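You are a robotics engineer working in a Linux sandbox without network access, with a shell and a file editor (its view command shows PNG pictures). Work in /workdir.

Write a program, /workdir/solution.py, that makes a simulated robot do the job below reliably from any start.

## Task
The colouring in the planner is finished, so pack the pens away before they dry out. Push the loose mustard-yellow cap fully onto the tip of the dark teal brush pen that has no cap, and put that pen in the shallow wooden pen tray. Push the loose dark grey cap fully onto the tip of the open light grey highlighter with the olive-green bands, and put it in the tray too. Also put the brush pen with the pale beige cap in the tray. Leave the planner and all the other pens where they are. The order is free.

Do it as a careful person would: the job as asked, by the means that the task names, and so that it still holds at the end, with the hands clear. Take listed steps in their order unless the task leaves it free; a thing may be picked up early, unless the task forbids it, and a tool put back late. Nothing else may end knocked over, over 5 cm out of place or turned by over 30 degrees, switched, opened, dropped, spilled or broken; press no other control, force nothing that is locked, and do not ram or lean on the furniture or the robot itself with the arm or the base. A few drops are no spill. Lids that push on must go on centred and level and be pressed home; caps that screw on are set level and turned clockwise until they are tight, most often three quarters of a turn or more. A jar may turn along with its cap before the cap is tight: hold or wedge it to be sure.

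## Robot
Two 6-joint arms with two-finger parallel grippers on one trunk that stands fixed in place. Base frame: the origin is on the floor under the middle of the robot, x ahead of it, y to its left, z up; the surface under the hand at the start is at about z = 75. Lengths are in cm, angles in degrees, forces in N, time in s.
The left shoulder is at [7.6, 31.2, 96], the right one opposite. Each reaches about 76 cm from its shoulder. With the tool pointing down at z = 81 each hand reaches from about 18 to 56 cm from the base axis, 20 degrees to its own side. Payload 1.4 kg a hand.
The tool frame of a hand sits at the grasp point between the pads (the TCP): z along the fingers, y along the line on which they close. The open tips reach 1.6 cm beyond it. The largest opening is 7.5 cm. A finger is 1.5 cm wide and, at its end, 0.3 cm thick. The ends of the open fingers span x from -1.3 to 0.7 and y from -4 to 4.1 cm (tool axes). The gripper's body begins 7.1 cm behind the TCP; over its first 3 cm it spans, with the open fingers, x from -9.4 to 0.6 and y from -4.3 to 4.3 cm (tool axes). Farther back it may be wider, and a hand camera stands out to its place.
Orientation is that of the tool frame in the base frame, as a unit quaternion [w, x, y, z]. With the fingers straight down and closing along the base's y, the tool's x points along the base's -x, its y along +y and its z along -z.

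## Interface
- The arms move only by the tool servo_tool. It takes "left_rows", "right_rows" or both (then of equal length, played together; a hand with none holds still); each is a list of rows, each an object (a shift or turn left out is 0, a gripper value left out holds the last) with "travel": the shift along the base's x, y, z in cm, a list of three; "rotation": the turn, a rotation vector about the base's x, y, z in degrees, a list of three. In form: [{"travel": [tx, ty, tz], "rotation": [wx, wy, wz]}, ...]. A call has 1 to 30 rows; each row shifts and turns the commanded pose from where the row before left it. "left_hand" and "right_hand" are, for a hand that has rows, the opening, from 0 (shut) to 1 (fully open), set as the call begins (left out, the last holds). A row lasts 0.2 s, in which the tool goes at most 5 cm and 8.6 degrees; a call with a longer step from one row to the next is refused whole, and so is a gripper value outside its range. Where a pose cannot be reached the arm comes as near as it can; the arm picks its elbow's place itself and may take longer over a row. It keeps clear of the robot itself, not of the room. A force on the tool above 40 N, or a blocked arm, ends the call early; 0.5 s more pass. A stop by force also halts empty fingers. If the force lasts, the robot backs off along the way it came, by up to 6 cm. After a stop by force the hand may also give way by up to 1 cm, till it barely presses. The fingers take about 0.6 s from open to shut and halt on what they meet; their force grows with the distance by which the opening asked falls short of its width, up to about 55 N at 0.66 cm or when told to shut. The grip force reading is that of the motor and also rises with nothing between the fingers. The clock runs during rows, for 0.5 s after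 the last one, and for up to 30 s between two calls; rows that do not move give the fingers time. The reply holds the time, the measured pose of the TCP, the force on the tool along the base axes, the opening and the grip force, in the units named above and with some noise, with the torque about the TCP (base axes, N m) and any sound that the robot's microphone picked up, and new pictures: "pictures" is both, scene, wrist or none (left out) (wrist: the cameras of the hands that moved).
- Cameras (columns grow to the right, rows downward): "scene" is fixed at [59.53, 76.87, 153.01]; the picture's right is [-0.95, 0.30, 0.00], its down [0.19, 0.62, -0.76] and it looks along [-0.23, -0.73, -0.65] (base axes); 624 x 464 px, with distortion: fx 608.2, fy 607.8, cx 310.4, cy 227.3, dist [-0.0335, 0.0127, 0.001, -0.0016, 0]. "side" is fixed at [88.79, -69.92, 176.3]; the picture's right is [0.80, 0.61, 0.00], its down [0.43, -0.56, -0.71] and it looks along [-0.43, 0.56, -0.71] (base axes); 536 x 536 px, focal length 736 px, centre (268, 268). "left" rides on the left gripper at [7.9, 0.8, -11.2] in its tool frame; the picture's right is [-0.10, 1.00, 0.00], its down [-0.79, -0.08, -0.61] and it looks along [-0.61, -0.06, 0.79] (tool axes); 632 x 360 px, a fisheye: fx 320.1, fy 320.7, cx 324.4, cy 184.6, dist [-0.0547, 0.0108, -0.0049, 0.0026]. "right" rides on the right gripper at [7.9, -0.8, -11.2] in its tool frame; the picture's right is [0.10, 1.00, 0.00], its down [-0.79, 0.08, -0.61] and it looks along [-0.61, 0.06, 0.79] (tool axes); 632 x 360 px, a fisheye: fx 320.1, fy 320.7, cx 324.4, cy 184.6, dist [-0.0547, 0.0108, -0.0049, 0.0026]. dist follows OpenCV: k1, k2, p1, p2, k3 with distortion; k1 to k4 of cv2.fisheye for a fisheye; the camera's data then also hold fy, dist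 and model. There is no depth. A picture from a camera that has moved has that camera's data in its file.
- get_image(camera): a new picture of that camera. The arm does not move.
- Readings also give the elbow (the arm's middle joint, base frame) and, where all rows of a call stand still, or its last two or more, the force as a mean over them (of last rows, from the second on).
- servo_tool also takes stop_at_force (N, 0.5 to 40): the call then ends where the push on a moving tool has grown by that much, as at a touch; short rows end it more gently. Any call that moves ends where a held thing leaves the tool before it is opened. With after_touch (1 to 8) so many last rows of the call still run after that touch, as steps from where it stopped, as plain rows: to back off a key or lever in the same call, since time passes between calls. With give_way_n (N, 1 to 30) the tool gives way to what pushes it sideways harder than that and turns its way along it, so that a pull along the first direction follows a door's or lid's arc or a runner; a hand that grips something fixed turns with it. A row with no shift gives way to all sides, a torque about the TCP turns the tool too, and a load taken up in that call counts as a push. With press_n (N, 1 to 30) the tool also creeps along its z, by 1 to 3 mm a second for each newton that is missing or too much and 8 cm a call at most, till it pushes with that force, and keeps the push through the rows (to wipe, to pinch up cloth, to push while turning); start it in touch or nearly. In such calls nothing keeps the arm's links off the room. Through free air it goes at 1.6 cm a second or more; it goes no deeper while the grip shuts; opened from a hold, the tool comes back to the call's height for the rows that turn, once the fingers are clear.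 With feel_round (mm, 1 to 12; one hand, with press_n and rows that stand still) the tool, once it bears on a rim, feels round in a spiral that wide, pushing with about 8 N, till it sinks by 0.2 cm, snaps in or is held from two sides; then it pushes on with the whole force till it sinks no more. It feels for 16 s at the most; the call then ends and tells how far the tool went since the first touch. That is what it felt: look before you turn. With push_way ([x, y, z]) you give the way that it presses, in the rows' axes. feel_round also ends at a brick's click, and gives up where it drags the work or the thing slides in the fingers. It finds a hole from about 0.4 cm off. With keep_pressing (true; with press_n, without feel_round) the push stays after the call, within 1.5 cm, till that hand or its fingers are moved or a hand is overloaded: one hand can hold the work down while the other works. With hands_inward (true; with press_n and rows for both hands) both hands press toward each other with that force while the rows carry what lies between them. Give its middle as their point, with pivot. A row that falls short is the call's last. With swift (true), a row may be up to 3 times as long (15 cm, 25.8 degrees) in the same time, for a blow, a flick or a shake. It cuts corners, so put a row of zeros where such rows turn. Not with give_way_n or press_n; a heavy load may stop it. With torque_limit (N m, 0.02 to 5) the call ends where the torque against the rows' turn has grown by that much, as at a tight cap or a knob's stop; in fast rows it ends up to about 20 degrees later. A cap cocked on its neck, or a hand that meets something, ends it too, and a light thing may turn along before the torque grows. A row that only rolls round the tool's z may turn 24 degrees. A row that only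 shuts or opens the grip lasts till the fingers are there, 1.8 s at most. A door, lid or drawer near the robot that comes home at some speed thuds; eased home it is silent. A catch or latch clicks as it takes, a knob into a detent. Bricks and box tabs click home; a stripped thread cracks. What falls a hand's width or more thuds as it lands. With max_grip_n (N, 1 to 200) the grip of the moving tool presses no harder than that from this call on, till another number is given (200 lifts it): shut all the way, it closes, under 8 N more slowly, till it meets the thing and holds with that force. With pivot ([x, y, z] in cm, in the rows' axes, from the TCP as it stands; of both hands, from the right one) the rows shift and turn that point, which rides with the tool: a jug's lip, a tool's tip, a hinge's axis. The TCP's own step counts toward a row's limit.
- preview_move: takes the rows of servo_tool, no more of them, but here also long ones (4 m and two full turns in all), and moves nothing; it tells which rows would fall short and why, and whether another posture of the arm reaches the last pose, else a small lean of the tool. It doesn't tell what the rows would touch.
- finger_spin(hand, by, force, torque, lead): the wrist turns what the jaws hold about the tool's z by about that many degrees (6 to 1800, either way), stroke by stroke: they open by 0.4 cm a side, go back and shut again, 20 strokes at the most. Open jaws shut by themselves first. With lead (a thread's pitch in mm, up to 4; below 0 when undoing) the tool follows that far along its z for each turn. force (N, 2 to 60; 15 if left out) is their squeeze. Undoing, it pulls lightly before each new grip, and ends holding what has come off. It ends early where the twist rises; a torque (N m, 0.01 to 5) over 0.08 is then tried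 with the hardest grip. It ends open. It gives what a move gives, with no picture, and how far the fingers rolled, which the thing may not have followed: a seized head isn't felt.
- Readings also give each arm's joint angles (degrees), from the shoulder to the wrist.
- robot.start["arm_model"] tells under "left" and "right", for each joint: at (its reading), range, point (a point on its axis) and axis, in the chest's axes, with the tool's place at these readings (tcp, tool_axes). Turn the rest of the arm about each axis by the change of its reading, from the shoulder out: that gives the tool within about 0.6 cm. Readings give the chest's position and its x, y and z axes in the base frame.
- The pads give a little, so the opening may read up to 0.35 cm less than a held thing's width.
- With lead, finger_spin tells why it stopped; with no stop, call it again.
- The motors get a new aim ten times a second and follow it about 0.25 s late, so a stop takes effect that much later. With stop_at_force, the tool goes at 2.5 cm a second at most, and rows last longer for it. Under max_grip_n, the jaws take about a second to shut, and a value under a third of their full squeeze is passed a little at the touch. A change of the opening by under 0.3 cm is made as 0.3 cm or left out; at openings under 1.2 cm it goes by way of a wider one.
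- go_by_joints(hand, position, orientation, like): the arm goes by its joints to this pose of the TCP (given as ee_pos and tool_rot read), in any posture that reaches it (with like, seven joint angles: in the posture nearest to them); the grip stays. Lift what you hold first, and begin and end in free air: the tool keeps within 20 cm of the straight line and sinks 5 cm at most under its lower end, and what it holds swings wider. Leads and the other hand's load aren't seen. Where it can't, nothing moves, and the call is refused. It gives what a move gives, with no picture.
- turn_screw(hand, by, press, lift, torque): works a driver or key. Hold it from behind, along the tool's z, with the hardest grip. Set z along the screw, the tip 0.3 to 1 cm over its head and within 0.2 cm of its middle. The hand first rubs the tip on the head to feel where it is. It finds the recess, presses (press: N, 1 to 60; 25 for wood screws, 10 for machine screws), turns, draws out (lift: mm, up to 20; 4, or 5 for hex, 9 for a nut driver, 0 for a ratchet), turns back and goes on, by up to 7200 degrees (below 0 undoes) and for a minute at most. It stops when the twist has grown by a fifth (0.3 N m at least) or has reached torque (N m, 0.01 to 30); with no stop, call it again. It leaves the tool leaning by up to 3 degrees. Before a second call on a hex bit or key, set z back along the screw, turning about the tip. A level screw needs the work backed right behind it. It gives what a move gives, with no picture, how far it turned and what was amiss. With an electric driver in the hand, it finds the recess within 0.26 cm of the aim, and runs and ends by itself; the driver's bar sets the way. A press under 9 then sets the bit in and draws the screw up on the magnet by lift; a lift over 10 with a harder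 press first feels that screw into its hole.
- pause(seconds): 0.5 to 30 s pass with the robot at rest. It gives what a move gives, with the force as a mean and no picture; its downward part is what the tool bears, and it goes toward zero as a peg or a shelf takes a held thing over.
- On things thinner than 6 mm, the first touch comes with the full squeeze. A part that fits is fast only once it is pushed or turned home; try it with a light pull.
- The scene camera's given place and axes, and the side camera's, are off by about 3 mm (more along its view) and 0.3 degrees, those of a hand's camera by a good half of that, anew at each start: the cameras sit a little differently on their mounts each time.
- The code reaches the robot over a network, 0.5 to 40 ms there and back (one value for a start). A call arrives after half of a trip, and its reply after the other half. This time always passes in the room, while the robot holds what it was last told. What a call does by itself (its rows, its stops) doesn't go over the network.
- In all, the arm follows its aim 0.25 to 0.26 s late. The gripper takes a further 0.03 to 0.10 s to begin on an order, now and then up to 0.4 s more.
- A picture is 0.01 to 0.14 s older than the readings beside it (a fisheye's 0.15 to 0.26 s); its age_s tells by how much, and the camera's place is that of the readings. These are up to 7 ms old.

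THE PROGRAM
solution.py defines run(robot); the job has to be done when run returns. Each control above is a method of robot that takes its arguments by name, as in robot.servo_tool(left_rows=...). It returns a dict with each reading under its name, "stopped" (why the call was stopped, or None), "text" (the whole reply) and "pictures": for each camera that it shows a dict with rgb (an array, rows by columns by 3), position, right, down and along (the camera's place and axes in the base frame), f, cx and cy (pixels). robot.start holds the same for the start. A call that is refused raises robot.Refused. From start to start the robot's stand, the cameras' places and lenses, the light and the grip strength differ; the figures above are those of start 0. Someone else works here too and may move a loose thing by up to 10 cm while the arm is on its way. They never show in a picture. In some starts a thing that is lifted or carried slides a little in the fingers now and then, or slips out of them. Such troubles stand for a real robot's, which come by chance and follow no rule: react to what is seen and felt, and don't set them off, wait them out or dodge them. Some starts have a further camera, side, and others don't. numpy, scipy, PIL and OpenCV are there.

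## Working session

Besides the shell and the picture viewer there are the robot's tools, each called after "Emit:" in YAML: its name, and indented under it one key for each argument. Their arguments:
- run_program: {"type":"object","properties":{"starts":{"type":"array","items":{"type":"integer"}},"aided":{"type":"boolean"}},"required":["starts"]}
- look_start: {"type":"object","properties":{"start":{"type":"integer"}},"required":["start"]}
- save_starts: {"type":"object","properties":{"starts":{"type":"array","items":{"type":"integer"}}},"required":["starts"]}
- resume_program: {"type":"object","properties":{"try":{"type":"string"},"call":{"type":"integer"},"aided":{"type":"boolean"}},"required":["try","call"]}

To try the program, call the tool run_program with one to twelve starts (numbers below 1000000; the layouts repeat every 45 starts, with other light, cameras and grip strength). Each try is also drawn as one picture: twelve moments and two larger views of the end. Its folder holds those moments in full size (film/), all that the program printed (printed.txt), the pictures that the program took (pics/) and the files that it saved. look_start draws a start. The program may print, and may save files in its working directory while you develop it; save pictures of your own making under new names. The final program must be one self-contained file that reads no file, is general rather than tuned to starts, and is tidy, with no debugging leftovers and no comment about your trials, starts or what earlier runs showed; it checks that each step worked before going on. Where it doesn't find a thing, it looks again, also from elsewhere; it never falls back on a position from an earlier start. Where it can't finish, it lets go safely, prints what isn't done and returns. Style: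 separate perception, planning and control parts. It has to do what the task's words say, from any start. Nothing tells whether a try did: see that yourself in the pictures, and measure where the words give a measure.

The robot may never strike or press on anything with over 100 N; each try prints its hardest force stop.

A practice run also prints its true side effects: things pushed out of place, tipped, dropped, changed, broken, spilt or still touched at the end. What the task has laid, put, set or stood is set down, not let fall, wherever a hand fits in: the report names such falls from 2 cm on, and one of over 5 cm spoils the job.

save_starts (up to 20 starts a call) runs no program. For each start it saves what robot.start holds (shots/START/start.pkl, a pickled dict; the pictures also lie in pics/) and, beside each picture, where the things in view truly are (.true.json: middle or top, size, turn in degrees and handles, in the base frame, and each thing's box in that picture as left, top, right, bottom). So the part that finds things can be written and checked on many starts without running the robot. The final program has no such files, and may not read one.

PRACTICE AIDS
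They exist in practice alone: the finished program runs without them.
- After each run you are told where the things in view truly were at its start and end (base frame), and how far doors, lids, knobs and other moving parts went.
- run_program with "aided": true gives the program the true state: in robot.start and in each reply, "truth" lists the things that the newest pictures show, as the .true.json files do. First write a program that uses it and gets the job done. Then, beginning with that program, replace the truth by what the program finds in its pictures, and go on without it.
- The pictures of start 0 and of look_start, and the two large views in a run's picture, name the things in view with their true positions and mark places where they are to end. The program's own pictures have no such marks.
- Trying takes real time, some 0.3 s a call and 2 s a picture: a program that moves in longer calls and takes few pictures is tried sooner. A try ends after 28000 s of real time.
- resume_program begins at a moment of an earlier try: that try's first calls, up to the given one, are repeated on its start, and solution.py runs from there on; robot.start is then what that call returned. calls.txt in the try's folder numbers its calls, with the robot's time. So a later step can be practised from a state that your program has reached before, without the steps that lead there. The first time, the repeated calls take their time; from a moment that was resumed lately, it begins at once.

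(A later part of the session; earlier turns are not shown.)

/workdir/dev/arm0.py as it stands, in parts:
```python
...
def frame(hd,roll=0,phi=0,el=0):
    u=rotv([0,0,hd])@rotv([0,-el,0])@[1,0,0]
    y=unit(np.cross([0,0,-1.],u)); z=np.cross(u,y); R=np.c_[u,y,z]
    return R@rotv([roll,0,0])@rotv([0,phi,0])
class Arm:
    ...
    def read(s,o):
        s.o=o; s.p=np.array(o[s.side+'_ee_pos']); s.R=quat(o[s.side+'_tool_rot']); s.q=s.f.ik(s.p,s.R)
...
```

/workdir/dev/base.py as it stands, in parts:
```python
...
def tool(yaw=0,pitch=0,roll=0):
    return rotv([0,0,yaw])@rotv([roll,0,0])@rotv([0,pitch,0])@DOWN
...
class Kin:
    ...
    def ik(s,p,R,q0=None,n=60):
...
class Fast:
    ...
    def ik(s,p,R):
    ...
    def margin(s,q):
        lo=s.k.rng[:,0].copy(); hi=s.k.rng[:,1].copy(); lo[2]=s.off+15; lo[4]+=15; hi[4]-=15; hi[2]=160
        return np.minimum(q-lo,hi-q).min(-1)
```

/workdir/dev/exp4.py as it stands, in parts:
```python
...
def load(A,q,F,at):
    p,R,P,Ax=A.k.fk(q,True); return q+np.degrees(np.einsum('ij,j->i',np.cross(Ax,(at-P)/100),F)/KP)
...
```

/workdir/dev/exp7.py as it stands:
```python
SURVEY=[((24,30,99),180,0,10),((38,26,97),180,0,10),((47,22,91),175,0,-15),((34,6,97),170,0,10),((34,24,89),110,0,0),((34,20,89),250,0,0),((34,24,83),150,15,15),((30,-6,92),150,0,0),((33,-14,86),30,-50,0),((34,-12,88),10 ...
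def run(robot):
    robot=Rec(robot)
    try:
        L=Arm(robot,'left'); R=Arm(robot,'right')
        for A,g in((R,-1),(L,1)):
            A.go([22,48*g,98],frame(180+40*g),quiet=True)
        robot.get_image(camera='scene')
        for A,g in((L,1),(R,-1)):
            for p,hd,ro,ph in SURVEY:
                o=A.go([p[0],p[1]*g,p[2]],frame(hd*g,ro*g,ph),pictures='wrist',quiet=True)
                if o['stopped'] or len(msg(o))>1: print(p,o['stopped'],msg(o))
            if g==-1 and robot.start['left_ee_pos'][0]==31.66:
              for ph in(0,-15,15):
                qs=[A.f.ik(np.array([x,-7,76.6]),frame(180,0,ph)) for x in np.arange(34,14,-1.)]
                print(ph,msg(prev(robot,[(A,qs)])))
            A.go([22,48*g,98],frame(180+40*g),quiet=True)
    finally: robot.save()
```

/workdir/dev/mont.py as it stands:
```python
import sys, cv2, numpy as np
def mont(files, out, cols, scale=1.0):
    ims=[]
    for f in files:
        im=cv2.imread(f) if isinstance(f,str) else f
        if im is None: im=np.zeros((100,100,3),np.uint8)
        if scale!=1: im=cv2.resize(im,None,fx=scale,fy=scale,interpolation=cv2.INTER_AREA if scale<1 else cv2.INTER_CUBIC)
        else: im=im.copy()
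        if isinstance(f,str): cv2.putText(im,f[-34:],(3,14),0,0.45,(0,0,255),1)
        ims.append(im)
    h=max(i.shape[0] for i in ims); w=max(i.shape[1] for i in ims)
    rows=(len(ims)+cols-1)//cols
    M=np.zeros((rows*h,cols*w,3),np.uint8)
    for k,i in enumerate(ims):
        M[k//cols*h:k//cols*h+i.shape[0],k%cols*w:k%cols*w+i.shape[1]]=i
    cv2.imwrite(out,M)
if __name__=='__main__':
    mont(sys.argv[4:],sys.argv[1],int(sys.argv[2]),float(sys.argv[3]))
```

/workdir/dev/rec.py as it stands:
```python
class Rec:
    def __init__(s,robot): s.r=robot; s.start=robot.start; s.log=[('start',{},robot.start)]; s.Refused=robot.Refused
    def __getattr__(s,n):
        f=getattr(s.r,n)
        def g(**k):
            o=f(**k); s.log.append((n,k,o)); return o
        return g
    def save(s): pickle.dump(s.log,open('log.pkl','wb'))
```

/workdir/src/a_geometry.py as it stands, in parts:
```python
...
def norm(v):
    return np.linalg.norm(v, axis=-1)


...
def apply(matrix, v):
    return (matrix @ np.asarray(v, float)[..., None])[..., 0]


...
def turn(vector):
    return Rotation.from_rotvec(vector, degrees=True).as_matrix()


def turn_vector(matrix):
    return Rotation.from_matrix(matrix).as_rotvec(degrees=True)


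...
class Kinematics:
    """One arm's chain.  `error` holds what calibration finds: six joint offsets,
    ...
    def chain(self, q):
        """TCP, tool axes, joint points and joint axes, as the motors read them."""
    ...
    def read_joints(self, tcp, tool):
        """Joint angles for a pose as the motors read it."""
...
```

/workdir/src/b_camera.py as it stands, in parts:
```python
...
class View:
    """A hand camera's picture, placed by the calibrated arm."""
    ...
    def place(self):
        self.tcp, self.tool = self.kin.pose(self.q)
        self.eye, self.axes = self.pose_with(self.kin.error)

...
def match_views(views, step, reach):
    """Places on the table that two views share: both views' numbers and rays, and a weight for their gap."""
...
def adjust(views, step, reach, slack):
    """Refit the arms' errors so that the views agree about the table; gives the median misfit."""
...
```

Emit:
run_program:
  starts: [0,5,6,7]
  aided: true

```text
start 0: the program crashed; ended at 8 s after 4 calls; force stops 0; side effects: none; picture: runs/009_start0/film.png
truly, at the start (base frame, cm): ochre brush pen middle [54.0, 21.0, 75.5], turned -90.0 degrees; pen tray top [38.0, 0.0, 75.5], turned -90.0 degrees; olive highlighter middle [38.8, -23.0, 75.5], turned -90.0 degrees; sand brush pen middle [62.4, 16.0, 75.5], turned -114.0 degrees; brick brush pen middle [37.5, -1.7, 76.0], turned -90.0 degrees; mist brush pen middle [37.7, 0.3, 76.0], turned -90.0 degrees; cocoa brush pen middle [37.6, 2.4, 76.0], turned -90.0 degrees; pen tray middle [38.0, 0.0, 75.8], turned -90.0 degrees; sky brush pen middle [37.5, 4.4, 76.0], turned -90.0 degrees; plum brush pen middle [37.7, 6.5, 76.0], turned -90.0 degrees; coral brush pen middle [37.6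, 8.5, 76.0], turned -90.0 degrees; brick pen cap middle [45.0, -1.7, 76.1], turned -90.0 degrees; mist pen cap middle [45.2, 0.3, 76.1], turned -90.0 degrees; moss brush pen middle [37.5, 10.6, 76.0], turned -90.0 degrees; cocoa pen cap middle [45.1, 2.4, 76.1], turned -90.0 degrees; swatch card middle [56.0, 45.0, 75.0], its own corners [[51.6, 49.7, 75.0], [53.1, 39.3, 75.0], [60.4, 40.3, 75.0], [58.9, 50.7, 75.0]], 100% lying open
truly, at the end (base frame, cm): ochre brush pen middle [54.0, 21.0, 75.5], turned -90.0 degrees; pen tray top [38.0, 0.0, 75.5], turned -90.0 degrees; olive highlighter middle [38.8, -23.0, 75.5], turned -90.0 degrees; sand brush pen middle [62.4, 16.0, 75.5], turned -114.0 degrees; ochre pen cap middle [42.6, 28.0, 75.6], turned -90.0 degrees; moss brush pen middle [37.5, 10.6, 76.0], turned -90.0 degrees; coral brush pen middle [37.6, 8.5, 76.0], turned -90.0 degrees; plum brush pen middle [37.7, 6.5, 76.0], turned -90.0 degrees; olive highlighter cap middle [45.0, -30.9, 76.8], turned -90.0 degrees; sky brush pen middle [37.5, 4.4, 76.0], turned -90.0 degrees; moss pen cap middle [45.0, 10.6, 76.1], turned -90.0 degrees; coral pen cap middle [45.1, 8.5, 76.1], turned -90.0 degrees; cocoa brush pen middle [37.6, 2.4, 76.0], turned -90.0 degrees; eraser middle [53.0, -52.0, 75.6], turned -70.0 degrees; plum pen cap middle [45.2, 6.5, 76.1], turned -90.0 degrees; mist brush pen middle [37.7, 0.3, 76.0], turned -90.0 degrees
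truly, parts that move: ink pad lid turns from 0 (shut) to 175 (open) degrees: -0 at the start, -0 to -0 on the way, -0 at the end
Traceback (most recent call last):
  File "solution.py", line 143, in run
    o=A.go([p[0],p[1]*g,p[2]],frame(hd*g,ro*g,ph),pictures='wrist',quiet=True)
  File "solution.py", line 102, in go
    def go(s,p,R,**kw): return s.goq(s.f.ik(np.array(p,float),R),**kw)
                               ~~~~~^^^^^^^^^^^^^^^^^^^^^^^^^^^^^^^^^^
  File "solution.py", line 96, in goq
    assert s.f.margin(q)>0,q
           ^^^^^^^^^^^^^^^
AssertionError: [ 5.77 30.77 70.19 88.98 89.    5.69]

start 5: the program crashed; ended at 8 s after 4 calls; force stops 0; side effects: none; picture: runs/009_start5/film.png
truly, at the start (base frame, cm): ochre brush pen middle [49.0, 16.0, 75.5], turned -90.0 degrees; pen tray top [33.0, -5.0, 75.5], turned -90.0 degrees; olive highlighter middle [33.8, -28.0, 75.5], turned -90.0 degrees; sand brush pen middle [57.4, 11.0, 75.5], turned -114.0 degrees; brick brush pen middle [32.4, -6.7, 76.0], turned -90.0 degrees; brick pen cap middle [40.0, -6.7, 76.1], turned -90.0 degrees; mist brush pen middle [32.6, -4.7, 76.0], turned -90.0 degrees; pen tray middle [33.0, -5.0, 75.8], turned -90.0 degrees; mist pen cap middle [40.2, -4.7, 76.1], turned -90.0 degrees; olive highlighter cap middle [40.0, -35.9, 76.8], turned -90.0 degrees; cocoa brush pen middle [32.5, -2.6, 76.0], turned -90.0 degrees; cocoa pen cap middle [40.1, -2.6, 76.1], turned -90.0 degrees; sky brush pen middle [32.5, -0.6, 76.0], turned -90.0 degrees; bookmark ribbon middle [51.9, -13.9, 75.1], its own corners [[55.2, -13.4, 75.6], [55.0, -12.6, 75.6], [48.6, -14.4, 75.0], [48.9, -15.2, 75.0]], 100% lying open; sky pen cap middle [40.0, -0.6,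 76.1], turned -90.0 degrees; plum brush pen middle [32.7, 1.5, 76.0], turned -90.0 degrees
truly, at the end (base frame, cm): ochre brush pen middle [49.0, 16.0, 75.5], turned -90.0 degrees; pen tray top [33.0, -5.0, 75.5], turned -90.0 degrees; olive highlighter middle [33.8, -28.0, 75.5], turned -90.0 degrees; sand brush pen middle [57.4, 11.0, 75.5], turned -114.0 degrees; ochre pen cap middle [37.6, 23.0, 75.6], turned -90.0 degrees; olive highlighter cap middle [40.0, -35.9, 76.8], turned -90.0 degrees; moss brush pen middle [32.5, 5.6, 76.0], turned -90.0 degrees; eraser middle [48.0, -57.0, 75.6], turned -70.0 degrees; coral brush pen middle [32.6, 3.5, 76.0], turned -90.0 degrees; moss pen cap middle [40.0, 5.6, 76.1], turned -90.0 degrees; swatch card middle [51.0, 40.0, 75.0], its own corners [[46.6, 44.7, 75.0], [48.1, 34.3, 75.0], [55.4, 35.3, 75.0], [53.9, 45.7, 75.0]], 100% lying open; plum brush pen middle [32.7, 1.5, 76.0], turned -90.0 degrees; coral pen cap middle [40.1, 3.5, 76.1], turned -90.0 degrees; sky brush pen middle [32.5, -0.6, 76.0], turned -90.0 degrees; plum pen cap middle [40.2, 1.5, 76.1], turned -90.0 degrees; cocoa brush pen middle [32.5, -2.6, 76.0], turned -90.0 degrees
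truly, parts that move: ink pad lid turns from 0 (shut) to 175 (open) degrees: -0 at the start, -0 to -0 on the way, -0 at the end
Traceback (most recent call last):
  File "solution.py", line 143, in run
    o=A.go([p[0],p[1]*g,p[2]],frame(hd*g,ro*g,ph),pictures='wrist',quiet=True)
  File "solution.py", line 102, in go
    def go(s,p,R,**kw): return s.goq(s.f.ik(np.array(p,float),R),**kw)
                               ~~~~~^^^^^^^^^^^^^^^^^^^^^^^^^^^^^^^^^^
  File "solution.py", line 96, in goq
    assert s.f.margin(q)>0,q
           ^^^^^^^^^^^^^^^
AssertionError: [ 5.81 30.79 70.17 88.99 88.99  5.72]

start 6: the program crashed; ended at 10 s after 4 calls; force stops 0; side effects: none; picture: runs/009_start6/film.png
truly, at the start (base frame, cm): ochre brush pen middle [44.0, 21.0, 75.5], turned -90.0 degrees; pen tray top [28.0, 0.0, 75.5], turned -90.0 degrees; olive highlighter middle [28.8, -23.0, 75.5], turned -90.0 degrees; sand brush pen middle [52.4, 16.0, 75.5], turned -114.0 degrees; brick pen cap middle [35.0, -1.7, 76.1], turned -90.0 degrees; brick brush pen middle [27.5, -1.7, 76.0], turned -90.0 degrees; mist pen cap middle [35.2, 0.3, 76.1], turned -90.0 degrees; mist brush pen middle [27.7, 0.3, 76.0], turned -90.0 degrees; pen tray middle [28.0, 0.0, 75.8], turned -90.0 degrees; cocoa pen cap middle [35.1, 2.4, 76.1], turned -90.0 degrees; cocoa brush pen middle [27.6, 2.4, 76.0], turned -90.0 degrees; sky pen cap middle [35.0, 4.4, 76.1], turned -90.0 degrees; sky brush pen middle [27.5, 4.4, 76.0], turned -90.0 degrees; plum pen cap middle [35.2, 6.5, 76.1], turned -90.0 degrees; bookmark ribbon middle [46.9, -8.9, 75.1], its own corners [[50.2, -8.4, 75.6], [50.0, -7.5, 75.6], [43.6, -9.4, 75.0], [43.9, -10.2, 75.0]], 100% lying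 open; plum brush pen middle [27.7, 6.5, 76.0], turned -90.0 degrees
truly, at the end (base frame, cm): ochre brush pen middle [44.0, 21.0, 75.5], turned -90.0 degrees; pen tray top [28.0, 0.0, 75.5], turned -90.0 degrees; olive highlighter middle [28.8, -23.0, 75.5], turned -90.0 degrees; sand brush pen middle [52.4, 16.0, 75.5], turned -114.0 degrees; ochre pen cap middle [32.6, 28.0, 75.6], turned -90.0 degrees; olive highlighter cap middle [35.0, -30.9, 76.8], turned -90.0 degrees; moss brush pen middle [27.5, 10.6, 76.0], turned -90.0 degrees; eraser middle [43.0, -52.0, 75.6], turned -70.0 degrees; coral brush pen middle [27.6, 8.5, 76.0], turned -90.0 degrees; moss pen cap middle [35.0, 10.6, 76.1], turned -90.0 degrees; plum brush pen middle [27.7, 6.5, 76.0], turned -90.0 degrees; coral pen cap middle [35.1, 8.5, 76.1], turned -90.0 degrees; sky brush pen middle [27.5, 4.4, 76.0], turned -90.0 degrees; plum pen cap middle [35.2, 6.5, 76.1], turned -90.0 degrees; swatch card middle [46.0, 45.0, 75.0], its own corners [[41.6, 49.7, 75.0], [43.1, 39.3, 75.0], [50.4, 40.3, 75.0], [48.9, 50.7, 75.0]], 100% lying open; cocoa brush pen middle [27.6, 2.4, 76.0], turned -90.0 degrees
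truly, parts that move: label printer's power key slides from 0 (shut) to 2 (open) mm: -0 at the start, -0 to -0 on the way, -0 at the end; print key slides from 0 (shut) to 2 (open) mm: -0 at the start, -0 to -0 on the way, -0 at the end; ink pad lid turns from 0 (shut) to 175 (open) degrees: -0 at the start, -0 to -0 on the way, -0 at the end
Traceback (most recent call last):
  File "solution.py", line 143, in run
    o=A.go([p[0],p[1]*g,p[2]],frame(hd*g,ro*g,ph),pictures='wrist',quiet=True)
  File "solution.py", line 102, in go
    def go(s,p,R,**kw): return s.goq(s.f.ik(np.array(p,float),R),**kw)
                               ~~~~~^^^^^^^^^^^^^^^^^^^^^^^^^^^^^^^^^^
  File "solution.py", line 96, in goq
    assert s.f.margin(q)>0,q
           ^^^^^^^^^^^^^^^
AssertionError: [ 5.8  30.75 70.28 88.92 88.99  5.72]

start 7: the program crashed; ended at 8 s after 4 calls; force stops 0; side effects: none; picture: runs/009_start7/film.png
truly, at the start (base frame, cm): ochre brush pen middle [49.0, 21.0, 75.5], turned -90.0 degrees; pen tray top [33.0, 0.0, 75.5], turned -90.0 degrees; olive highlighter middle [33.8, -23.0, 75.5], turned -90.0 degrees; sand brush pen middle [57.4, 16.0, 75.5], turned -114.0 degrees; brick brush pen middle [32.5, -1.7, 76.0], turned -90.0 degrees; mist brush pen middle [32.7, 0.3, 76.0], turned -90.0 degrees; pen tray middle [33.0, 0.0, 75.8], turned -90.0 degrees; brick pen cap middle [40.0, -1.7, 76.1], turned -90.0 degrees; cocoa brush pen middle [32.6, 2.4, 76.0], turned -90.0 degrees; mist pen cap middle [40.2, 0.3, 76.1], turned -90.0 degrees; sky brush pen middle [32.5, 4.4, 76.0], turned -90.0 degrees; cocoa pen cap middle [40.1, 2.4, 76.1], turned -90.0 degrees; olive highlighter cap middle [40.0, -30.9, 76.8], turned -90.0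 degrees; plum brush pen middle [32.7, 6.5, 76.0], turned -90.0 degrees; sky pen cap middle [40.0, 4.4, 76.1], turned -90.0 degrees; coral brush pen middle [32.6, 8.5, 76.0], turned -90.0 degrees
truly, at the end (base frame, cm): ochre brush pen middle [49.0, 21.0, 75.5], turned -90.0 degrees; pen tray top [33.0, 0.0, 75.5], turned -90.0 degrees; olive highlighter middle [33.8, -23.0, 75.5], turned -90.0 degrees; sand brush pen middle [57.4, 16.0, 75.5], turned -114.0 degrees; ochre pen cap middle [37.6, 28.0, 75.6], turned -90.0 degrees; moss brush pen middle [32.5, 10.6, 76.0], turned -90.0 degrees; coral brush pen middle [32.6, 8.5, 76.0], turned -90.0 degrees; olive highlighter cap middle [40.0, -30.9, 76.8], turned -90.0 degrees; plum brush pen middle [32.7, 6.5, 76.0], turned -90.0 degrees; moss pen cap middle [40.0, 10.6, 76.1], turned -90.0 degrees; eraser middle [48.0, -52.0, 75.6], turned -70.0 degrees; sky brush pen middle [32.5, 4.4, 76.0], turned -90.0 degrees; coral pen cap middle [40.1, 8.5, 76.1], turned -90.0 degrees; plum pen cap middle [40.2, 6.5, 76.1], turned -90.0 degrees; cocoa brush pen middle [32.6, 2.4, 76.0], turned -90.0 degrees; sky pen cap middle [40.0, 4.4, 76.1], turned -90.0 degrees
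truly, parts that move: label printer's power key slides from 0 (shut) to 2 (open) mm: -0 at the start, -0 to -0 on the way, -0 at the end; ink pad lid turns from 0 (shut) to 175 (open) degrees: -0 at the start, -0 to -0 on the way, -0 at the end
Traceback (most recent call last):
  File "solution.py", line 143, in run
    o=A.go([p[0],p[1]*g,p[2]],frame(hd*g,ro*g,ph),pictures='wrist',quiet=True)
  File "solution.py", line 102, in go
    def go(s,p,R,**kw): return s.goq(s.f.ik(np.array(p,float),R),**kw)
                               ~~~~~^^^^^^^^^^^^^^^^^^^^^^^^^^^^^^^^^^
  File "solution.py", line 96, in goq
    assert s.f.margin(q)>0,q
           ^^^^^^^^^^^^^^^
AssertionError: [ 5.82 30.77 70.21 88.97 88.99  5.73]
```

```bash
cd /workdir; sed -i 's/((24,30,99),180,0,10)/((25,30,97),180,0,5)/; s/((38,26,97),180,0,10)/((38,26,96),180,0,0)/; s/((34,6,97),170,0,10)/((33,6,95),170,0,0)/' dev/exp7.py; (cat dev/base.py dev/rec.py dev/arm0.py; sed -n 1,9p dev/exp4.py; cat dev/exp7.py) > solution.py; python3 - <<'E'
exec(open('solution.py').read())
st=pickle.load(open('shots/0/start.pkl','rb'))
for side,g in(('left',1),('right',-1)):
    f=Fast(Kin(st,side))
    for p,hd,ro,ph in SURVEY+[((22,48,98),220,0,0)]:
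        q=f.ik(np.array([p[0],p[1]*g,p[2]],float),frame(hd*g,ro*g,ph)); print(p,q,f.margin(q))
E
```

```text
(25, 30, 97) [ -0.08  -3.65 111.46  77.19  90.01  -0.08] 10.807896146147371
(38, 26, 96) [ 6.22 20.86 84.33 74.81 90.    6.22] 13.18995219422122
(47, 22, 91) [11.   29.15 83.04 52.89 91.55  5.8 ] 35.105917112064645
(33, 6, 95) [38.27 28.74 75.27 75.99 90.   28.27] 12.00668230743166
(34, 24, 89) [ 18.89  12.11 111.99  55.89  90.   -51.11] 32.10674612946971
(34, 20, 89) [ 11.19   9.82 114.77  55.41  90.    81.19] 32.594297791444106
(34, 24, 83) [ 10.46  38.39  94.51  66.44  81.43 -22.99] 21.555166631338366
(30, -6, 92) [53.91 49.85 47.04 83.11 90.   23.91] 4.891153700879968
(33, -14, 86) [ 64.39  29.72 117.84 -17.48  93.37 -87.17] 30.828105085106742
(34, -12, 88) [ 69.61  31.22 114.3  -10.24 117.99 -99.  ] 19.001607088178247
(32, 10, 92) [35.46 22.61 91.03 66.36 90.   15.46] 21.643216970105684
(22, 48, 98) [-47.1    2.7  101.82  75.49  90.    -7.1 ] 12.51128539927366
(25, 30, 97) [  0.06  -3.64 111.44  77.2   89.99   0.06] 10.795933683170233
(38, 26, 96) [ 6.31 20.9  84.27 74.83 90.    6.31] 13.165317405967613
(47, 22, 91) [11.08 29.19 82.95 52.93 91.57  5.87] 35.06583294736217
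(33, 6, 95) [38.33 28.85 75.09 76.06 90.   28.33] 11.940872849596445
(34, 24, 89) [ 18.98  12.17 111.9   55.92  90.   -51.02] 32.076137216506936
(34, 20, 89) [ 11.3    9.86 114.72  55.43  90.    81.3 ] 32.570750501888256
(34, 24, 83) [ 10.55  38.42  94.43  66.48  81.4  -22.91] 21.523987607741276
(30, -6, 92) [53.94 50.07 46.64 83.29 90.   23.94] 4.709218315523543
(33, -14, 86) [ 64.42  29.81 117.66 -17.38  93.38 -87.16] 30.84343011288341
(34, -12, 88) [ 69.63  31.31 114.11 -10.13 118.   -98.98] 19.015492154885308
(32, 10, 92) [35.52 22.71 90.89 66.41 90.   15.52] 21.592202587387646
(22, 48, 98) [-47.01   2.6  101.9   75.5   90.    -7.01] 12.503532325692419
```

Emit:
run_program:
  starts: [0,5,6,7]
  aided: true

```text
start 0: the program ran to its end; ended at 84 s after 30 calls; force stops 0; side effects: none; picture: runs/010_start0/film.png
truly, at the start (base frame, cm): ochre brush pen middle [54.0, 21.0, 75.5], turned -90.0 degrees; pen tray top [38.0, 0.0, 75.5], turned -90.0 degrees; olive highlighter middle [38.8, -23.0, 75.5], turned -90.0 degrees; sand brush pen middle [62.4, 16.0, 75.5], turned -114.0 degrees; brick brush pen middle [37.5, -1.7, 76.0], turned -90.0 degrees; mist brush pen middle [37.7, 0.3, 76.0], turned -90.0 degrees; cocoa brush pen middle [37.6, 2.4, 76.0], turned -90.0 degrees; pen tray middle [38.0, 0.0, 75.8], turned -90.0 degrees; sky brush pen middle [37.5, 4.4, 76.0], turned -90.0 degrees; plum brush pen middle [37.7, 6.5, 76.0], turned -90.0 degrees; coral brush pen middle [37.6, 8.5, 76.0], turned -90.0 degrees; brick pen cap middle [45.0, -1.7, 76.1], turned -90.0 degrees; mist pen cap middle [45.2, 0.3, 76.1], turned -90.0 degrees; moss brush pen middle [37.5, 10.6, 76.0], turned -90.0 degrees; cocoa pen cap middle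 [45.1, 2.4, 76.1], turned -90.0 degrees; swatch card middle [56.0, 45.0, 75.0], its own corners [[51.6, 49.7, 75.0], [53.1, 39.3, 75.0], [60.4, 40.3, 75.0], [58.9, 50.7, 75.0]], 100% lying open
truly, at the end (base frame, cm): ochre brush pen middle [54.0, 21.0, 75.5], turned -90.0 degrees; pen tray top [38.0, 0.0, 75.5], turned -90.0 degrees; olive highlighter middle [38.8, -23.0, 75.5], turned -90.0 degrees; sand brush pen middle [62.4, 16.0, 75.5], turned -114.0 degrees; olive highlighter cap middle [45.0, -30.9, 76.8], turned -90.0 degrees; ochre pen cap middle [42.6, 28.0, 75.6], turned -90.0 degrees; eraser middle [53.0, -52.0, 75.6], turned -70.0 degrees; swatch card middle [56.0, 45.0, 75.0], its own corners [[51.6, 49.7, 75.0], [53.1, 39.3, 75.0], [60.4, 40.3, 75.0], [58.9, 50.7, 75.0]], 100% lying open; misspelt label middle [54.5, -69.0, 75.0], turned -66.0 degrees
truly, parts that move: ink pad lid turns from 0 (shut) to 175 (open) degrees: -0 at the start, -0 to -0 on the way, -0 at the end
0 ["right hand would fall short: row 19, 20 (row 19: the arm would meet the robot's body; short by 1.1 cm and 0.0 degrees; no clear posture reaches the last pose from here)"]
-15 ["right hand would fall short: row 6, 7, 8, 9, 10, 11, 12, 13, 14, 15, 16, 17, 18, 19, 20 (row 6: the arm would meet the robot's body; short by 0.5 cm and 0.0 degrees; no clear posture reaches the last pose from here)"]
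15 ["right hand would fall short: row 19, 20 (row 19: the arm would meet the robot's body; short by 0.4 cm and 0.0 degrees; no clear posture reaches the last pose from here; it does with the tool turned by [0.0, 30.0, 0.0] degrees about the base axes)"]

start 5: the program ran to its end; ended at 83 s after 27 calls; force stops 0; side effects: none; picture: runs/010_start5/film.png
truly, at the start (base frame, cm): ochre brush pen middle [49.0, 16.0, 75.5], turned -90.0 degrees; pen tray top [33.0, -5.0, 75.5], turned -90.0 degrees; olive highlighter middle [33.8, -28.0, 75.5], turned -90.0 degrees; sand brush pen middle [57.4, 11.0, 75.5], turned -114.0 degrees; brick brush pen middle [32.4, -6.7, 76.0], turned -90.0 degrees; brick pen cap middle [40.0, -6.7, 76.1], turned -90.0 degrees; mist brush pen middle [32.6, -4.7, 76.0], turned -90.0 degrees; pen tray middle [33.0, -5.0, 75.8], turned -90.0 degrees; mist pen cap middle [40.2, -4.7, 76.1], turned -90.0 degrees; olive highlighter cap middle [40.0, -35.9, 76.8], turned -90.0 degrees; cocoa brush pen middle [32.5, -2.6, 76.0], turned -90.0 degrees; cocoa pen cap middle [40.1, -2.6, 76.1], turned -90.0 degrees; sky brush pen middle [32.5, -0.6, 76.0], turned -90.0 degrees; bookmark ribbon middle [51.9, -13.9, 75.1], its own corners [[55.2, -13.4, 75.6], [55.0, -12.6, 75.6], [48.6, -14.4, 75.0], [48.9, -15.2, 75.0]], 100% lying open; sky pen cap middle [40.0, -0.6, 76.1], turned -90.0 degrees; plum brush pen middle [32.7, 1.5, 76.0], turned -90.0 degrees
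truly, at the end (base frame, cm): ochre brush pen middle [49.0, 16.0, 75.5], turned -90.0 degrees; pen tray top [33.0, -5.0, 75.5], turned -90.0 degrees; olive highlighter middle [33.8, -28.0, 75.5], turned -90.0 degrees; sand brush pen middle [57.4, 11.0, 75.5], turned -114.0 degrees; olive highlighter cap middle [40.0, -35.9, 76.8], turned -90.0 degrees; eraser middle [48.0, -57.0, 75.6], turned -70.0 degrees; ochre pen cap middle [37.6, 23.0, 75.6], turned -90.0 degrees; swatch card middle [51.0, 40.0, 75.0], its own corners [[46.6, 44.7, 75.0], [48.1, 34.3, 75.0], [55.4, 35.3, 75.0], [53.9, 45.7, 75.0]], 100% lying open; misspelt label middle [49.5, -74.0, 75.0], turned -66.0 degrees
truly, parts that move: ink pad lid turns from 0 (shut) to 175 (open) degrees: -0 at the start, -0 to -0 on the way, -0 at the end; binder clip lever turns from 0 (shut) to 67 (open) degrees: 32.9 at the start, 32.9 to 32.9 on the way, 32.9 at the end

start 6: the program ran to its end; ended at 85 s after 27 calls; force stops 0; side effects: none; picture: runs/010_start6/film.png
truly, at the start (base frame, cm): ochre brush pen middle [44.0, 21.0, 75.5], turned -90.0 degrees; pen tray top [28.0, 0.0, 75.5], turned -90.0 degrees; olive highlighter middle [28.8, -23.0, 75.5], turned -90.0 degrees; sand brush pen middle [52.4, 16.0, 75.5], turned -114.0 degrees; brick pen cap middle [35.0, -1.7, 76.1], turned -90.0 degrees; brick brush pen middle [27.5, -1.7, 76.0], turned -90.0 degrees; mist pen cap middle [35.2, 0.3, 76.1], turned -90.0 degrees; mist brush pen middle [27.7, 0.3, 76.0], turned -90.0 degrees; pen tray middle [28.0, 0.0, 75.8], turned -90.0 degrees; cocoa pen cap middle [35.1, 2.4, 76.1], turned -90.0 degrees; cocoa brush pen middle [27.6, 2.4, 76.0], turned -90.0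 degrees; sky pen cap middle [35.0, 4.4, 76.1], turned -90.0 degrees; sky brush pen middle [27.5, 4.4, 76.0], turned -90.0 degrees; plum pen cap middle [35.2, 6.5, 76.1], turned -90.0 degrees; bookmark ribbon middle [46.9, -8.9, 75.1], its own corners [[50.2, -8.4, 75.6], [50.0, -7.5, 75.6], [43.6, -9.4, 75.0], [43.9, -10.2, 75.0]], 100% lying open; plum brush pen middle [27.7, 6.5, 76.0], turned -90.0 degrees
truly, at the end (base frame, cm): ochre brush pen middle [44.0, 21.0, 75.5], turned -90.0 degrees; pen tray top [28.0, 0.0, 75.5], turned -90.0 degrees; olive highlighter middle [28.8, -23.0, 75.5], turned -90.0 degrees; sand brush pen middle [52.4, 16.0, 75.5], turned -114.0 degrees; olive highlighter cap middle [35.0, -30.9, 76.8], turned -90.0 degrees; eraser middle [43.0, -52.0, 75.6], turned -70.0 degrees; ochre pen cap middle [32.6, 28.0, 75.6], turned -90.0 degrees; swatch card middle [46.0, 45.0, 75.0], its own corners [[41.6, 49.7, 75.0], [43.1, 39.3, 75.0], [50.4, 40.3, 75.0], [48.9, 50.7, 75.0]], 100% lying open; misspelt label middle [44.5, -69.0, 75.0], turned -66.0 degrees; label printer's power key middle [51.6, -68.4, 78.8], slid to -0.0 (shut 0.0, open 0.2); print key middle [51.6, -73.2, 78.8], slid to -0.0 (shut 0.0, open 0.2); ink pad lid middle [59.9, 45.0, 76.4], turned to -0.0 degrees (shut 0.0, open 175.0); rose brush pen middle [56.7, -31.7, 75.5], turned 154.0 degrees; moss brush pen middle [27.5, 10.6, 76.0], turned -90.0 degrees; sepia ink pad middle [60.0, 45.0, 75.6], turned -90.0 degrees; label printer middle [56.0, -71.0, 76.8], turned -90.0 degrees
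truly, parts that move: label printer's power key slides from 0 (shut) to 2 (open) mm: -0 at the start, -0 to -0 on the way, -0 at the end; print key slides from 0 (shut) to 2 (open) mm: -0 at the start, -0 to -0 on the way, -0 at the end; ink pad lid turns from 0 (shut) to 175 (open) degrees: -0 at the start, -0 to -0 on the way, -0 at the end; binder clip lever turns from 0 (shut) to 67 (open) degrees: 32.9 at the start, 32.9 to 32.9 on the way, 32.9 at the end; planner cover turns from 0 (shut) to 180 (open) degrees: 177.9 at the start, 177.9 to 177.9 on the way, 177.9 at the end; binder clip lever turns from 0 (shut) to 68 (open) degrees: 31.4 at the start, 31.4 to 31.4 on the way, 31.4 at the end

start 7: the program ran to its end; ended at 84 s after 27 calls; force stops 0; side effects: none; picture: runs/010_start7/film.png
truly, at the start (base frame, cm): ochre brush pen middle [49.0, 21.0, 75.5], turned -90.0 degrees; pen tray top [33.0, 0.0, 75.5], turned -90.0 degrees; olive highlighter middle [33.8, -23.0, 75.5], turned -90.0 degrees; sand brush pen middle [57.4, 16.0, 75.5], turned -114.0 degrees; brick brush pen middle [32.5, -1.7, 76.0], turned -90.0 degrees; mist brush pen middle [32.7, 0.3, 76.0], turned -90.0 degrees; pen tray middle [33.0, 0.0, 75.8], turned -90.0 degrees; brick pen cap middle [40.0, -1.7, 76.1], turned -90.0 degrees; cocoa brush pen middle [32.6, 2.4, 76.0], turned -90.0 degrees; mist pen cap middle [40.2, 0.3, 76.1], turned -90.0 degrees; sky brush pen middle [32.5, 4.4, 76.0], turned -90.0 degrees; cocoa pen cap middle [40.1, 2.4, 76.1], turned -90.0 degrees; olive highlighter cap middle [40.0, -30.9, 76.8], turned -90.0 degrees; plum brush pen middle [32.7, 6.5, 76.0], turned -90.0 degrees; sky pen cap middle [40.0, 4.4,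 76.1], turned -90.0 degrees; coral brush pen middle [32.6, 8.5, 76.0], turned -90.0 degrees
truly, at the end (base frame, cm): ochre brush pen middle [49.0, 21.0, 75.5], turned -90.0 degrees; pen tray top [33.0, 0.0, 75.5], turned -90.0 degrees; olive highlighter middle [33.8, -23.0, 75.5], turned -90.0 degrees; sand brush pen middle [57.4, 16.0, 75.5], turned -114.0 degrees; olive highlighter cap middle [40.0, -30.9, 76.8], turned -90.0 degrees; ochre pen cap middle [37.6, 28.0, 75.6], turned -90.0 degrees; eraser middle [48.0, -52.0, 75.6], turned -70.0 degrees; swatch card middle [51.0, 45.0, 75.0], its own corners [[46.6, 49.7, 75.0], [48.1, 39.3, 75.0], [55.4, 40.3, 75.0], [53.9, 50.7, 75.0]], 100% lying open; misspelt label middle [49.5, -69.0, 75.0], turned -66.0 degrees; label printer's power key middle [56.6, -68.4, 78.8], slid to -0.0 (shut 0.0, open 0.2); moss brush pen middle [32.5, 10.6, 76.0], turned -90.0 degrees
truly, parts that move: label printer's power key slides from 0 (shut) to 2 (open) mm: -0 at the start, -0 to -0 on the way, -0 at the end; ink pad lid turns from 0 (shut) to 175 (open) degrees: -0 at the start, -0 to -0 on the way, -0 at the end; binder clip lever turns from 0 (shut) to 67 (open) degrees: 32.9 at the start, 32.9 to 32.9 on the way, 32.9 at the end; binder clip lever turns from 0 (shut) to 68 (open) degrees: 31.4 at the start, 31.4 to 31.4 on the way, 31.4 at the end
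```

```bash
cd /workdir; cat runs/010_start0/printed.txt | cut -c1-900 | head -20; tail -2 runs/010_start0/calls.txt | cut -c1-200
```

```text
0 ["right hand would fall short: row 19, 20 (row 19: the arm would meet the robot's body; short by 1.1 cm and 0.0 degrees; no clear posture reaches the last pose from here)"]
-15 ["right hand would fall short: row 6, 7, 8, 9, 10, 11, 12, 13, 14, 15, 16, 17, 18, 19, 20 (row 6: the arm would meet the robot's body; short by 0.5 cm and 0.0 degrees; no clear posture reaches the last pose from here)"]
15 ["right hand would fall short: row 19, 20 (row 19: the arm would meet the robot's body; short by 0.4 cm and 0.0 degrees; no clear posture reaches the last pose from here; it does with the tool turned by [0.0, 30.0, 0.0] degrees about the base axes)"]
29 80.7 s preview_move
30 84.4 s servo_tool
```

```bash
cd /workdir; cat > dev/load.py <<'E'
import glob,pickle,time,sys,os
for f in sorted(glob.glob('/workdir/src/[a-f]_*.py')): exec(compile(open(f).read(),f,'exec'))
np.set_printoptions(suppress=True,linewidth=200,precision=2)
exec(open('/workdir/dev/mont.py').read().split('if __name__')[0])
def quat_axes(q): return Rotation.from_quat(q,scalar_first=True).as_matrix()
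def views_of(run):
    log=pickle.load(open(f'/workdir/runs/{run}/log.pkl','rb')); st=log[0][2]
    K={s:Kinematics(st,s) for s in('left','right')}; V=[]
    for i,(n,k,o) in enumerate(log):
        for s in K:
            if i and s in o.get('pictures',{}):
                v=View(o['pictures'][s],K[s],K[s].read_joints(np.array(o[s+'_ee_pos']),quat_axes(o[s+'_tool_rot'])),o[s+'_grip_width']); v.o=o; v.n=i; V.append(v)
    return log,K,V
def truth(o,name):
    for t in o.get('truth',[]):
        if t['name']==name and 'centre' in t: return t
E
cat > dev/t11.py <<'E'
exec(open('dev/load.py').read())
ns={}
for m in 'base cam reg'.split(): exec(open(f'dev/{m}.py').read(),ns)
for run in sys.argv[1:]:
    log,K,V=views_of(run)
    fn=f'out/regs_{run}.pkl'
    if not os.path.exists(fn):
        sc=ns['Cam']([o['pictures']['scene'] for n,k,o in log if 'scene' in o['pictures']][1])
        pickle.dump([ns['register'](ns['Cam'](v.o['pictures'][v.kin.side]),sc,np.array(v.o[v.kin.side+'_ee_pos'])) for v in V],open(fn,'wb'))
    regs=pickle.load(open(fn,'rb'))
    use=eval(os.environ.get('USE','range(11)')); t=time.time()
    for s in K:
        W=[v for v in V if v.kin.side==s]
        print(s,adjust([W[i] for i in(0,1,3)],0.25,10,4),K[s].error,time.time()-t)
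    W=[v for i,v in enumerate(V) if i%11 in use]
    for v in V: v.place()
    for a in((0.25,14,3),(0.15,6,1.5),(0.15,3,1)):
        print(a,adjust(W,*a),time.time()-t)
    for s in K: print(K[s].error)
    for v,(x,N,r) in zip(V,regs):
        v.place(); p0,R0,_,_=v.kin.chain(v.q)
        if x is not None and r<.5: print(v.kin.side[0],v.q.round(),N,turn_vector(v.tool@R0.T)-x[:3],v.tcp-p0-x[3:])
E
python3 dev/t11.py 010_start0 010_start6
```

```text
left 1.3811639117604546 [ 0.37  0.93 -0.9  -0.77  0.5  -6.05 -0.58 -0.22  0.04  0.23 -0.28 -0.   -0.01 -0.  ] 0.5262112617492676
right 1.965553907694345 [-0.15 -0.67 -0.   -0.14 -0.56 -4.82 -0.06  0.23 -0.47 -0.34  0.35 -0.01  0.01  0.01] 1.0010106563568115
(0.25, 14, 3) 1.7416910653977697 4.4381701946258545
(0.15, 6, 1.5) 2.3245404867529302 13.04049277305603
(0.15, 3, 1) 2.107571799270632 19.986377954483032
[ 0.1   1.78 -0.19 -2.3   1.21 -6.48 -1.11 -0.15 -0.1  -0.53 -1.25 -0.32 -0.   -0.31]
[ 0.13  0.42  0.2   0.16  1.89 -5.04 -0.01  0.69 -0.13 -0.17 -0.59 -0.03  0.16 -0.47]
l [ -0.  -4. 111.  77.  90.  -0.] 205 [-0.68  0.8  -0.22] [ 0.3   0.39 -0.06]
l [ 6. 20. 85. 75. 90.  6.] 263 [-0.51  0.32 -0.23] [ 0.38  0.28 -0.25]
l [11. 28. 84. 53. 91.  6.] 169 [-0.21  0.2  -0.12] [ 0.39  0.21 -0.28]
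l [38. 28. 76. 76. 90. 28.] 236 [-0.17  0.4   0.15] [0.33 0.05 0.05]
l [ 19.  13. 112.  56.  90. -51.] 172 [-0.43  0.34  0.14] [ 0.6   0.53 -0.1 ]
l [ 12.  10. 115.  55.  90.  81.] 158 [-0.45  0.36  0.11] [ 0.52 -0.12 -0.1 ]
l [54. 48. 48. 83. 90. 23.] 200 [-0.06  0.03 -0.04] [ 0.33 -0.01  0.04]
l [ 64.  30. 118. -17.  93. -87.] 123 [-0.4  -0.7   0.15] [ 0.94 -0.17  0.09]
l [ 69.  31. 115. -11. 117. -99.] 186 [-0.26 -0.53  0.13] [ 0.81 -0.19  0.15]
l [36. 23. 91. 66. 91. 15.] 187 [-0.25  0.4   0.12] [ 0.44  0.21 -0.05]
r [ -0.  -3. 111.  77.  90.  -0.] 213 [0.06 1.46 0.34] [ 0.79 -0.86  0.52]
r [11. 29. 83. 54. 91.  6.] 235 [-0.19  0.44  0.44] [ 0.73 -0.69  0.16]
r [38. 29. 75. 76. 90. 28.] 283 [-0.2   0.71  0.23] [ 0.72 -0.41 -0.03]
r [ 19.  13. 112.  56.  90. -51.] 92 [-0.28  0.32 -0.05] [ 1.   -0.7  -0.14]
r [ 12.  11. 114.  55.  90.  81.] 162 [-0.28  0.61  0.01] [ 0.6  -0.34 -0.  ]
r [ 11.  38.  95.  66.  82. -23.] 73 [-0.04  0.92 -0.16] [ 0.7  -0.84 -0.04]
r [54. 50. 47. 83. 90. 24.] 163 [-0.28  0.32  0.11] [ 0.68 -0.29 -0.13]
r [ 64.  31. 117. -17.  93. -87.] 106 [ 0.56 -0.38 -0.02] [0.76 0.09 0.03]
r [ 69.  31. 115. -10. 118. -99.] 128 [ 0.68 -0.05  0.3 ] [ 0.81  0.08 -0.22]
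r [36. 23. 91. 66. 90. 15.] 220 [-0.21  0.69 -0.11] [ 0.84 -0.66  0.02]
left 1.0242859957839583 [-0.37  2.22 -1.27 -1.21 -1.55 -2.85 -0.8   0.22  0.51  0.58 -1.2   0.   -0.01 -0.01] 0.30474352836608887
right 1.152760834253293 [-0.21  2.66 -1.81 -0.46 -0.33  1.92 -0.76 -0.29  0.99 -0.71 -0.61 -0.    0.01 -0.02] 0.6276431083679199
(0.25, 14, 3) 1.7263754671139877 4.270405054092407
(0.15, 6, 1.5) 2.2932614246485787 11.262995719909668
(0.15, 3, 1) 2.1948251500745855 16.974387407302856
[-0.32  0.41  0.36 -1.57 -1.88 -3.31 -0.34  0.2  -0.12  0.25 -0.76 -0.02  0.14 -0.48]
[-0.21  0.69 -0.16 -0.72 -0.58  1.78 -0.24 -0.11  0.11 -0.35 -0.44 -0.01  0.01 -0.48]
l [ -0.  -3. 111.  77.  90.  -1.] 318 [-0.19  0.83 -0.33] [0.32 0.33 0.03]
l [ 6. 20. 86. 75. 90.  6.] 272 [ 0.27  0.33 -0.21] [ 0.42  0.   -0.12]
l [11. 28. 84. 53. 91.  6.] 150 [ 0.36  0.11 -0.2 ] [ 0.5   0.03 -0.21]
l [38. 29. 76. 76. 90. 28.] 326 [ 0.06  0.14 -0.18] [ 0.34  0.01 -0.28]
l [ 19.  13. 112.  56.  90. -51.] 167 [ 0.08  0.26 -0.07] [ 0.41  0.42 -0.27]
l [ 12.  10. 115.  55.  90.  81.] 202 [ 0.12  0.11 -0.03] [ 0.55  0.18 -0.23]
l [ 11.  38.  95.  66.  82. -23.] 84 [0.09 0.63 0.09] [ 0.16  0.37 -0.09]
l [54. 50. 47. 83. 90. 24.] 239 [ 0.07  0.11 -0.14] [ 0.35  0.12 -0.25]
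l [ 64.  31. 117. -17.  93. -87.] 116 [ 0.08 -0.14 -0.13] [ 0.63  0.04 -0.12]
l [ 70.  31. 115. -11. 118. -99.] 137 [ 0.06  0.05 -0.01] [ 0.65  0.08 -0.17]
l [36. 23. 92. 66. 90. 16.] 264 [0.14 0.26 0.08] [ 0.43  0.17 -0.25]
r [ -0.  -3. 111.  77.  90.  -1.] 195 [0.17 1.13 0.23] [ 0.54 -0.04 -0.03]
r [ 6. 20. 84. 75. 90.  6.] 201 [ 0.08 -0.05  0.37] [ 0.37  0.04 -0.34]
r [11. 29. 83. 54. 91.  6.] 115 [0.23 0.28 0.2 ] [1.59 0.1  0.27]
r [38. 29. 76. 76. 90. 28.] 302 [-0.15  0.62  0.18] [ 0.5   0.22 -0.23]
r [ 19.  13. 112.  56.  90. -51.] 104 [-0.05  0.41  0.28] [ 0.63 -0.11 -0.28]
r [ 12.  10. 115.  55.  90.  81.] 140 [-0.12  0.36 -0.12] [ 0.54  0.16 -0.29]
r [ 11.  38.  95.  66.  82. -23.] 59 [-0.09  1.52 -0.13] [ 0.37 -0.    0.01]
r [54. 49. 47. 83. 89. 23.] 263 [-0.12  0.5   0.14] [ 0.53  0.15 -0.23]
r [ 64.  31. 117. -17.  93. -87.] 106 [ 0.14 -0.03  0.07] [ 0.66  0.51 -0.04]
r [ 70.  31. 115. -10. 118. -99.] 158 [0.11 0.11 0.03] [ 0.66  0.38 -0.09]
r [36. 23. 91. 66. 90. 15.] 230 [-0.11  0.45 -0.06] [ 0.5   0.07 -0.27]
```

```bash
cd /workdir; cat > dev/t12.py <<'E'
exec(open('dev/load.py').read())
ns={}
for m in 'base cam reg'.split(): exec(open(f'dev/{m}.py').read(),ns)
from scipy.sparse import lil_matrix
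for run in sys.argv[1:]:
    log,K,V=views_of(run)
    fn=f'out/regs_{run}.pkl'
    if not os.path.exists(fn):
        sc=ns['Cam']([o['pictures']['scene'] for n,k,o in log if 'scene' in o['pictures']][1])
        pickle.dump([ns['register'](ns['Cam'](v.o['pictures'][v.kin.side]),sc,np.array(v.o[v.kin.side+'_ee_pos'])) for v in V],open(fn,'wb'))
    regs=pickle.load(open(fn,'rb'))
    for s in K:
        W=[v for v in V if v.kin.side==s]; adjust([W[i] for i in(0,1,3)],0.25,10,4)
    for v in V: v.place()
    adjust(V,0.25,14,3)
    rd=[v.kin.chain(v.q)[:2] for v in V]
    X=np.array([np.r_[turn_vector(v.tool@R.T),v.tcp-p] for v,(p,R) in zip(V,rd)])
    P0=np.array([p for p,R in rd]);R0=np.array([R for p,R in rd]);M0=np.array([v.mount[0] for v in V]);M1=np.array([v.mount[1] for v in V])
    good=np.array([x is not None and r<.4 and N>100 for x,N,r in regs]); G=np.array([x if x is not None else np.zeros(6) for x,N,r in regs])
    def poses(x):
        x=x.reshape(-1,6); R=turn(x[:,:3])@R0; return P0+x[:,3:]+apply(R,M0),R@M1
    for reach,slack in((6,2),(3,1)):
        for v,e,a in zip(V,*poses(X)): v.eye,v.axes=e,a
        numbers,rays,weights=match_views(V,.15,reach)
        def gap(x):
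            eyes,axes=poses(x); ways=apply(axes[numbers],rays)
            ends = eyes[numbers] + ways * ((TABLE_Z - eyes[numbers][..., 2]) / ways[..., 2])[..., None]
            return apply(weights,(ends[:,0]-ends[:,1])[:,:2])
        x=X.ravel().copy(); X0=X.copy()
        def res(x,w): return np.r_[(gap(x)*w[:,None]).ravel(),((x.reshape(-1,6)-G)[good]/[.5,.5,.5,.3,.3,.3]).ravel(),(x-X0.ravel())/3]
        for it in range(6):
            w=1/np.sqrt(1+(norm(gap(x))/slack)**2); r=res(x,w); Jm=np.array([(res(x+1e-4*e,w)-r)/1e-4 for e in np.eye(len(x))]).T
            x-=np.linalg.solve(Jm.T@Jm,Jm.T@r)
        X=x.reshape(-1,6); print(run,len(numbers),np.median(norm(gap(x))))
    print((X-G)[good].std(0),np.sqrt(np.diag(np.linalg.inv(Jm.T@Jm))).reshape(-1,6).mean(0))
    pickle.dump([(v.kin.side,v.q,x) for v,x in zip(V,X)],open(f'out/free_{run}.pkl','wb'))
E
python3 dev/t12.py 010_start0 010_start6 & python3 dev/t12.py 010_start5 010_start7; wait
```

```text
010_start0 2406 0.8687444537190998
010_start0 2089 0.5968607752053876
[0.28 0.14 0.13 0.08 0.05 0.1 ] [0.09 0.09 0.12 0.09 0.1  0.08]
010_start6 2760 1.0565503540790866
010_start6 2231 0.7224346698091921
[0.09 0.13 0.08 0.05 0.1  0.06] [0.09 0.09 0.12 0.09 0.09 0.07]
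010_start5 2551 0.8808641998788552
010_start5 2187 0.5988245020769831
[0.13 0.18 0.06 0.07 0.19 0.08] [0.08 0.08 0.17 0.13 0.14 0.09]
010_start7 2380 1.1109352405783595
010_start7 2334 0.7946381899883137
[0.16 0.1  0.13 0.05 0.13 0.06] [0.09 0.08 0.14 0.11 0.11 0.08]
```

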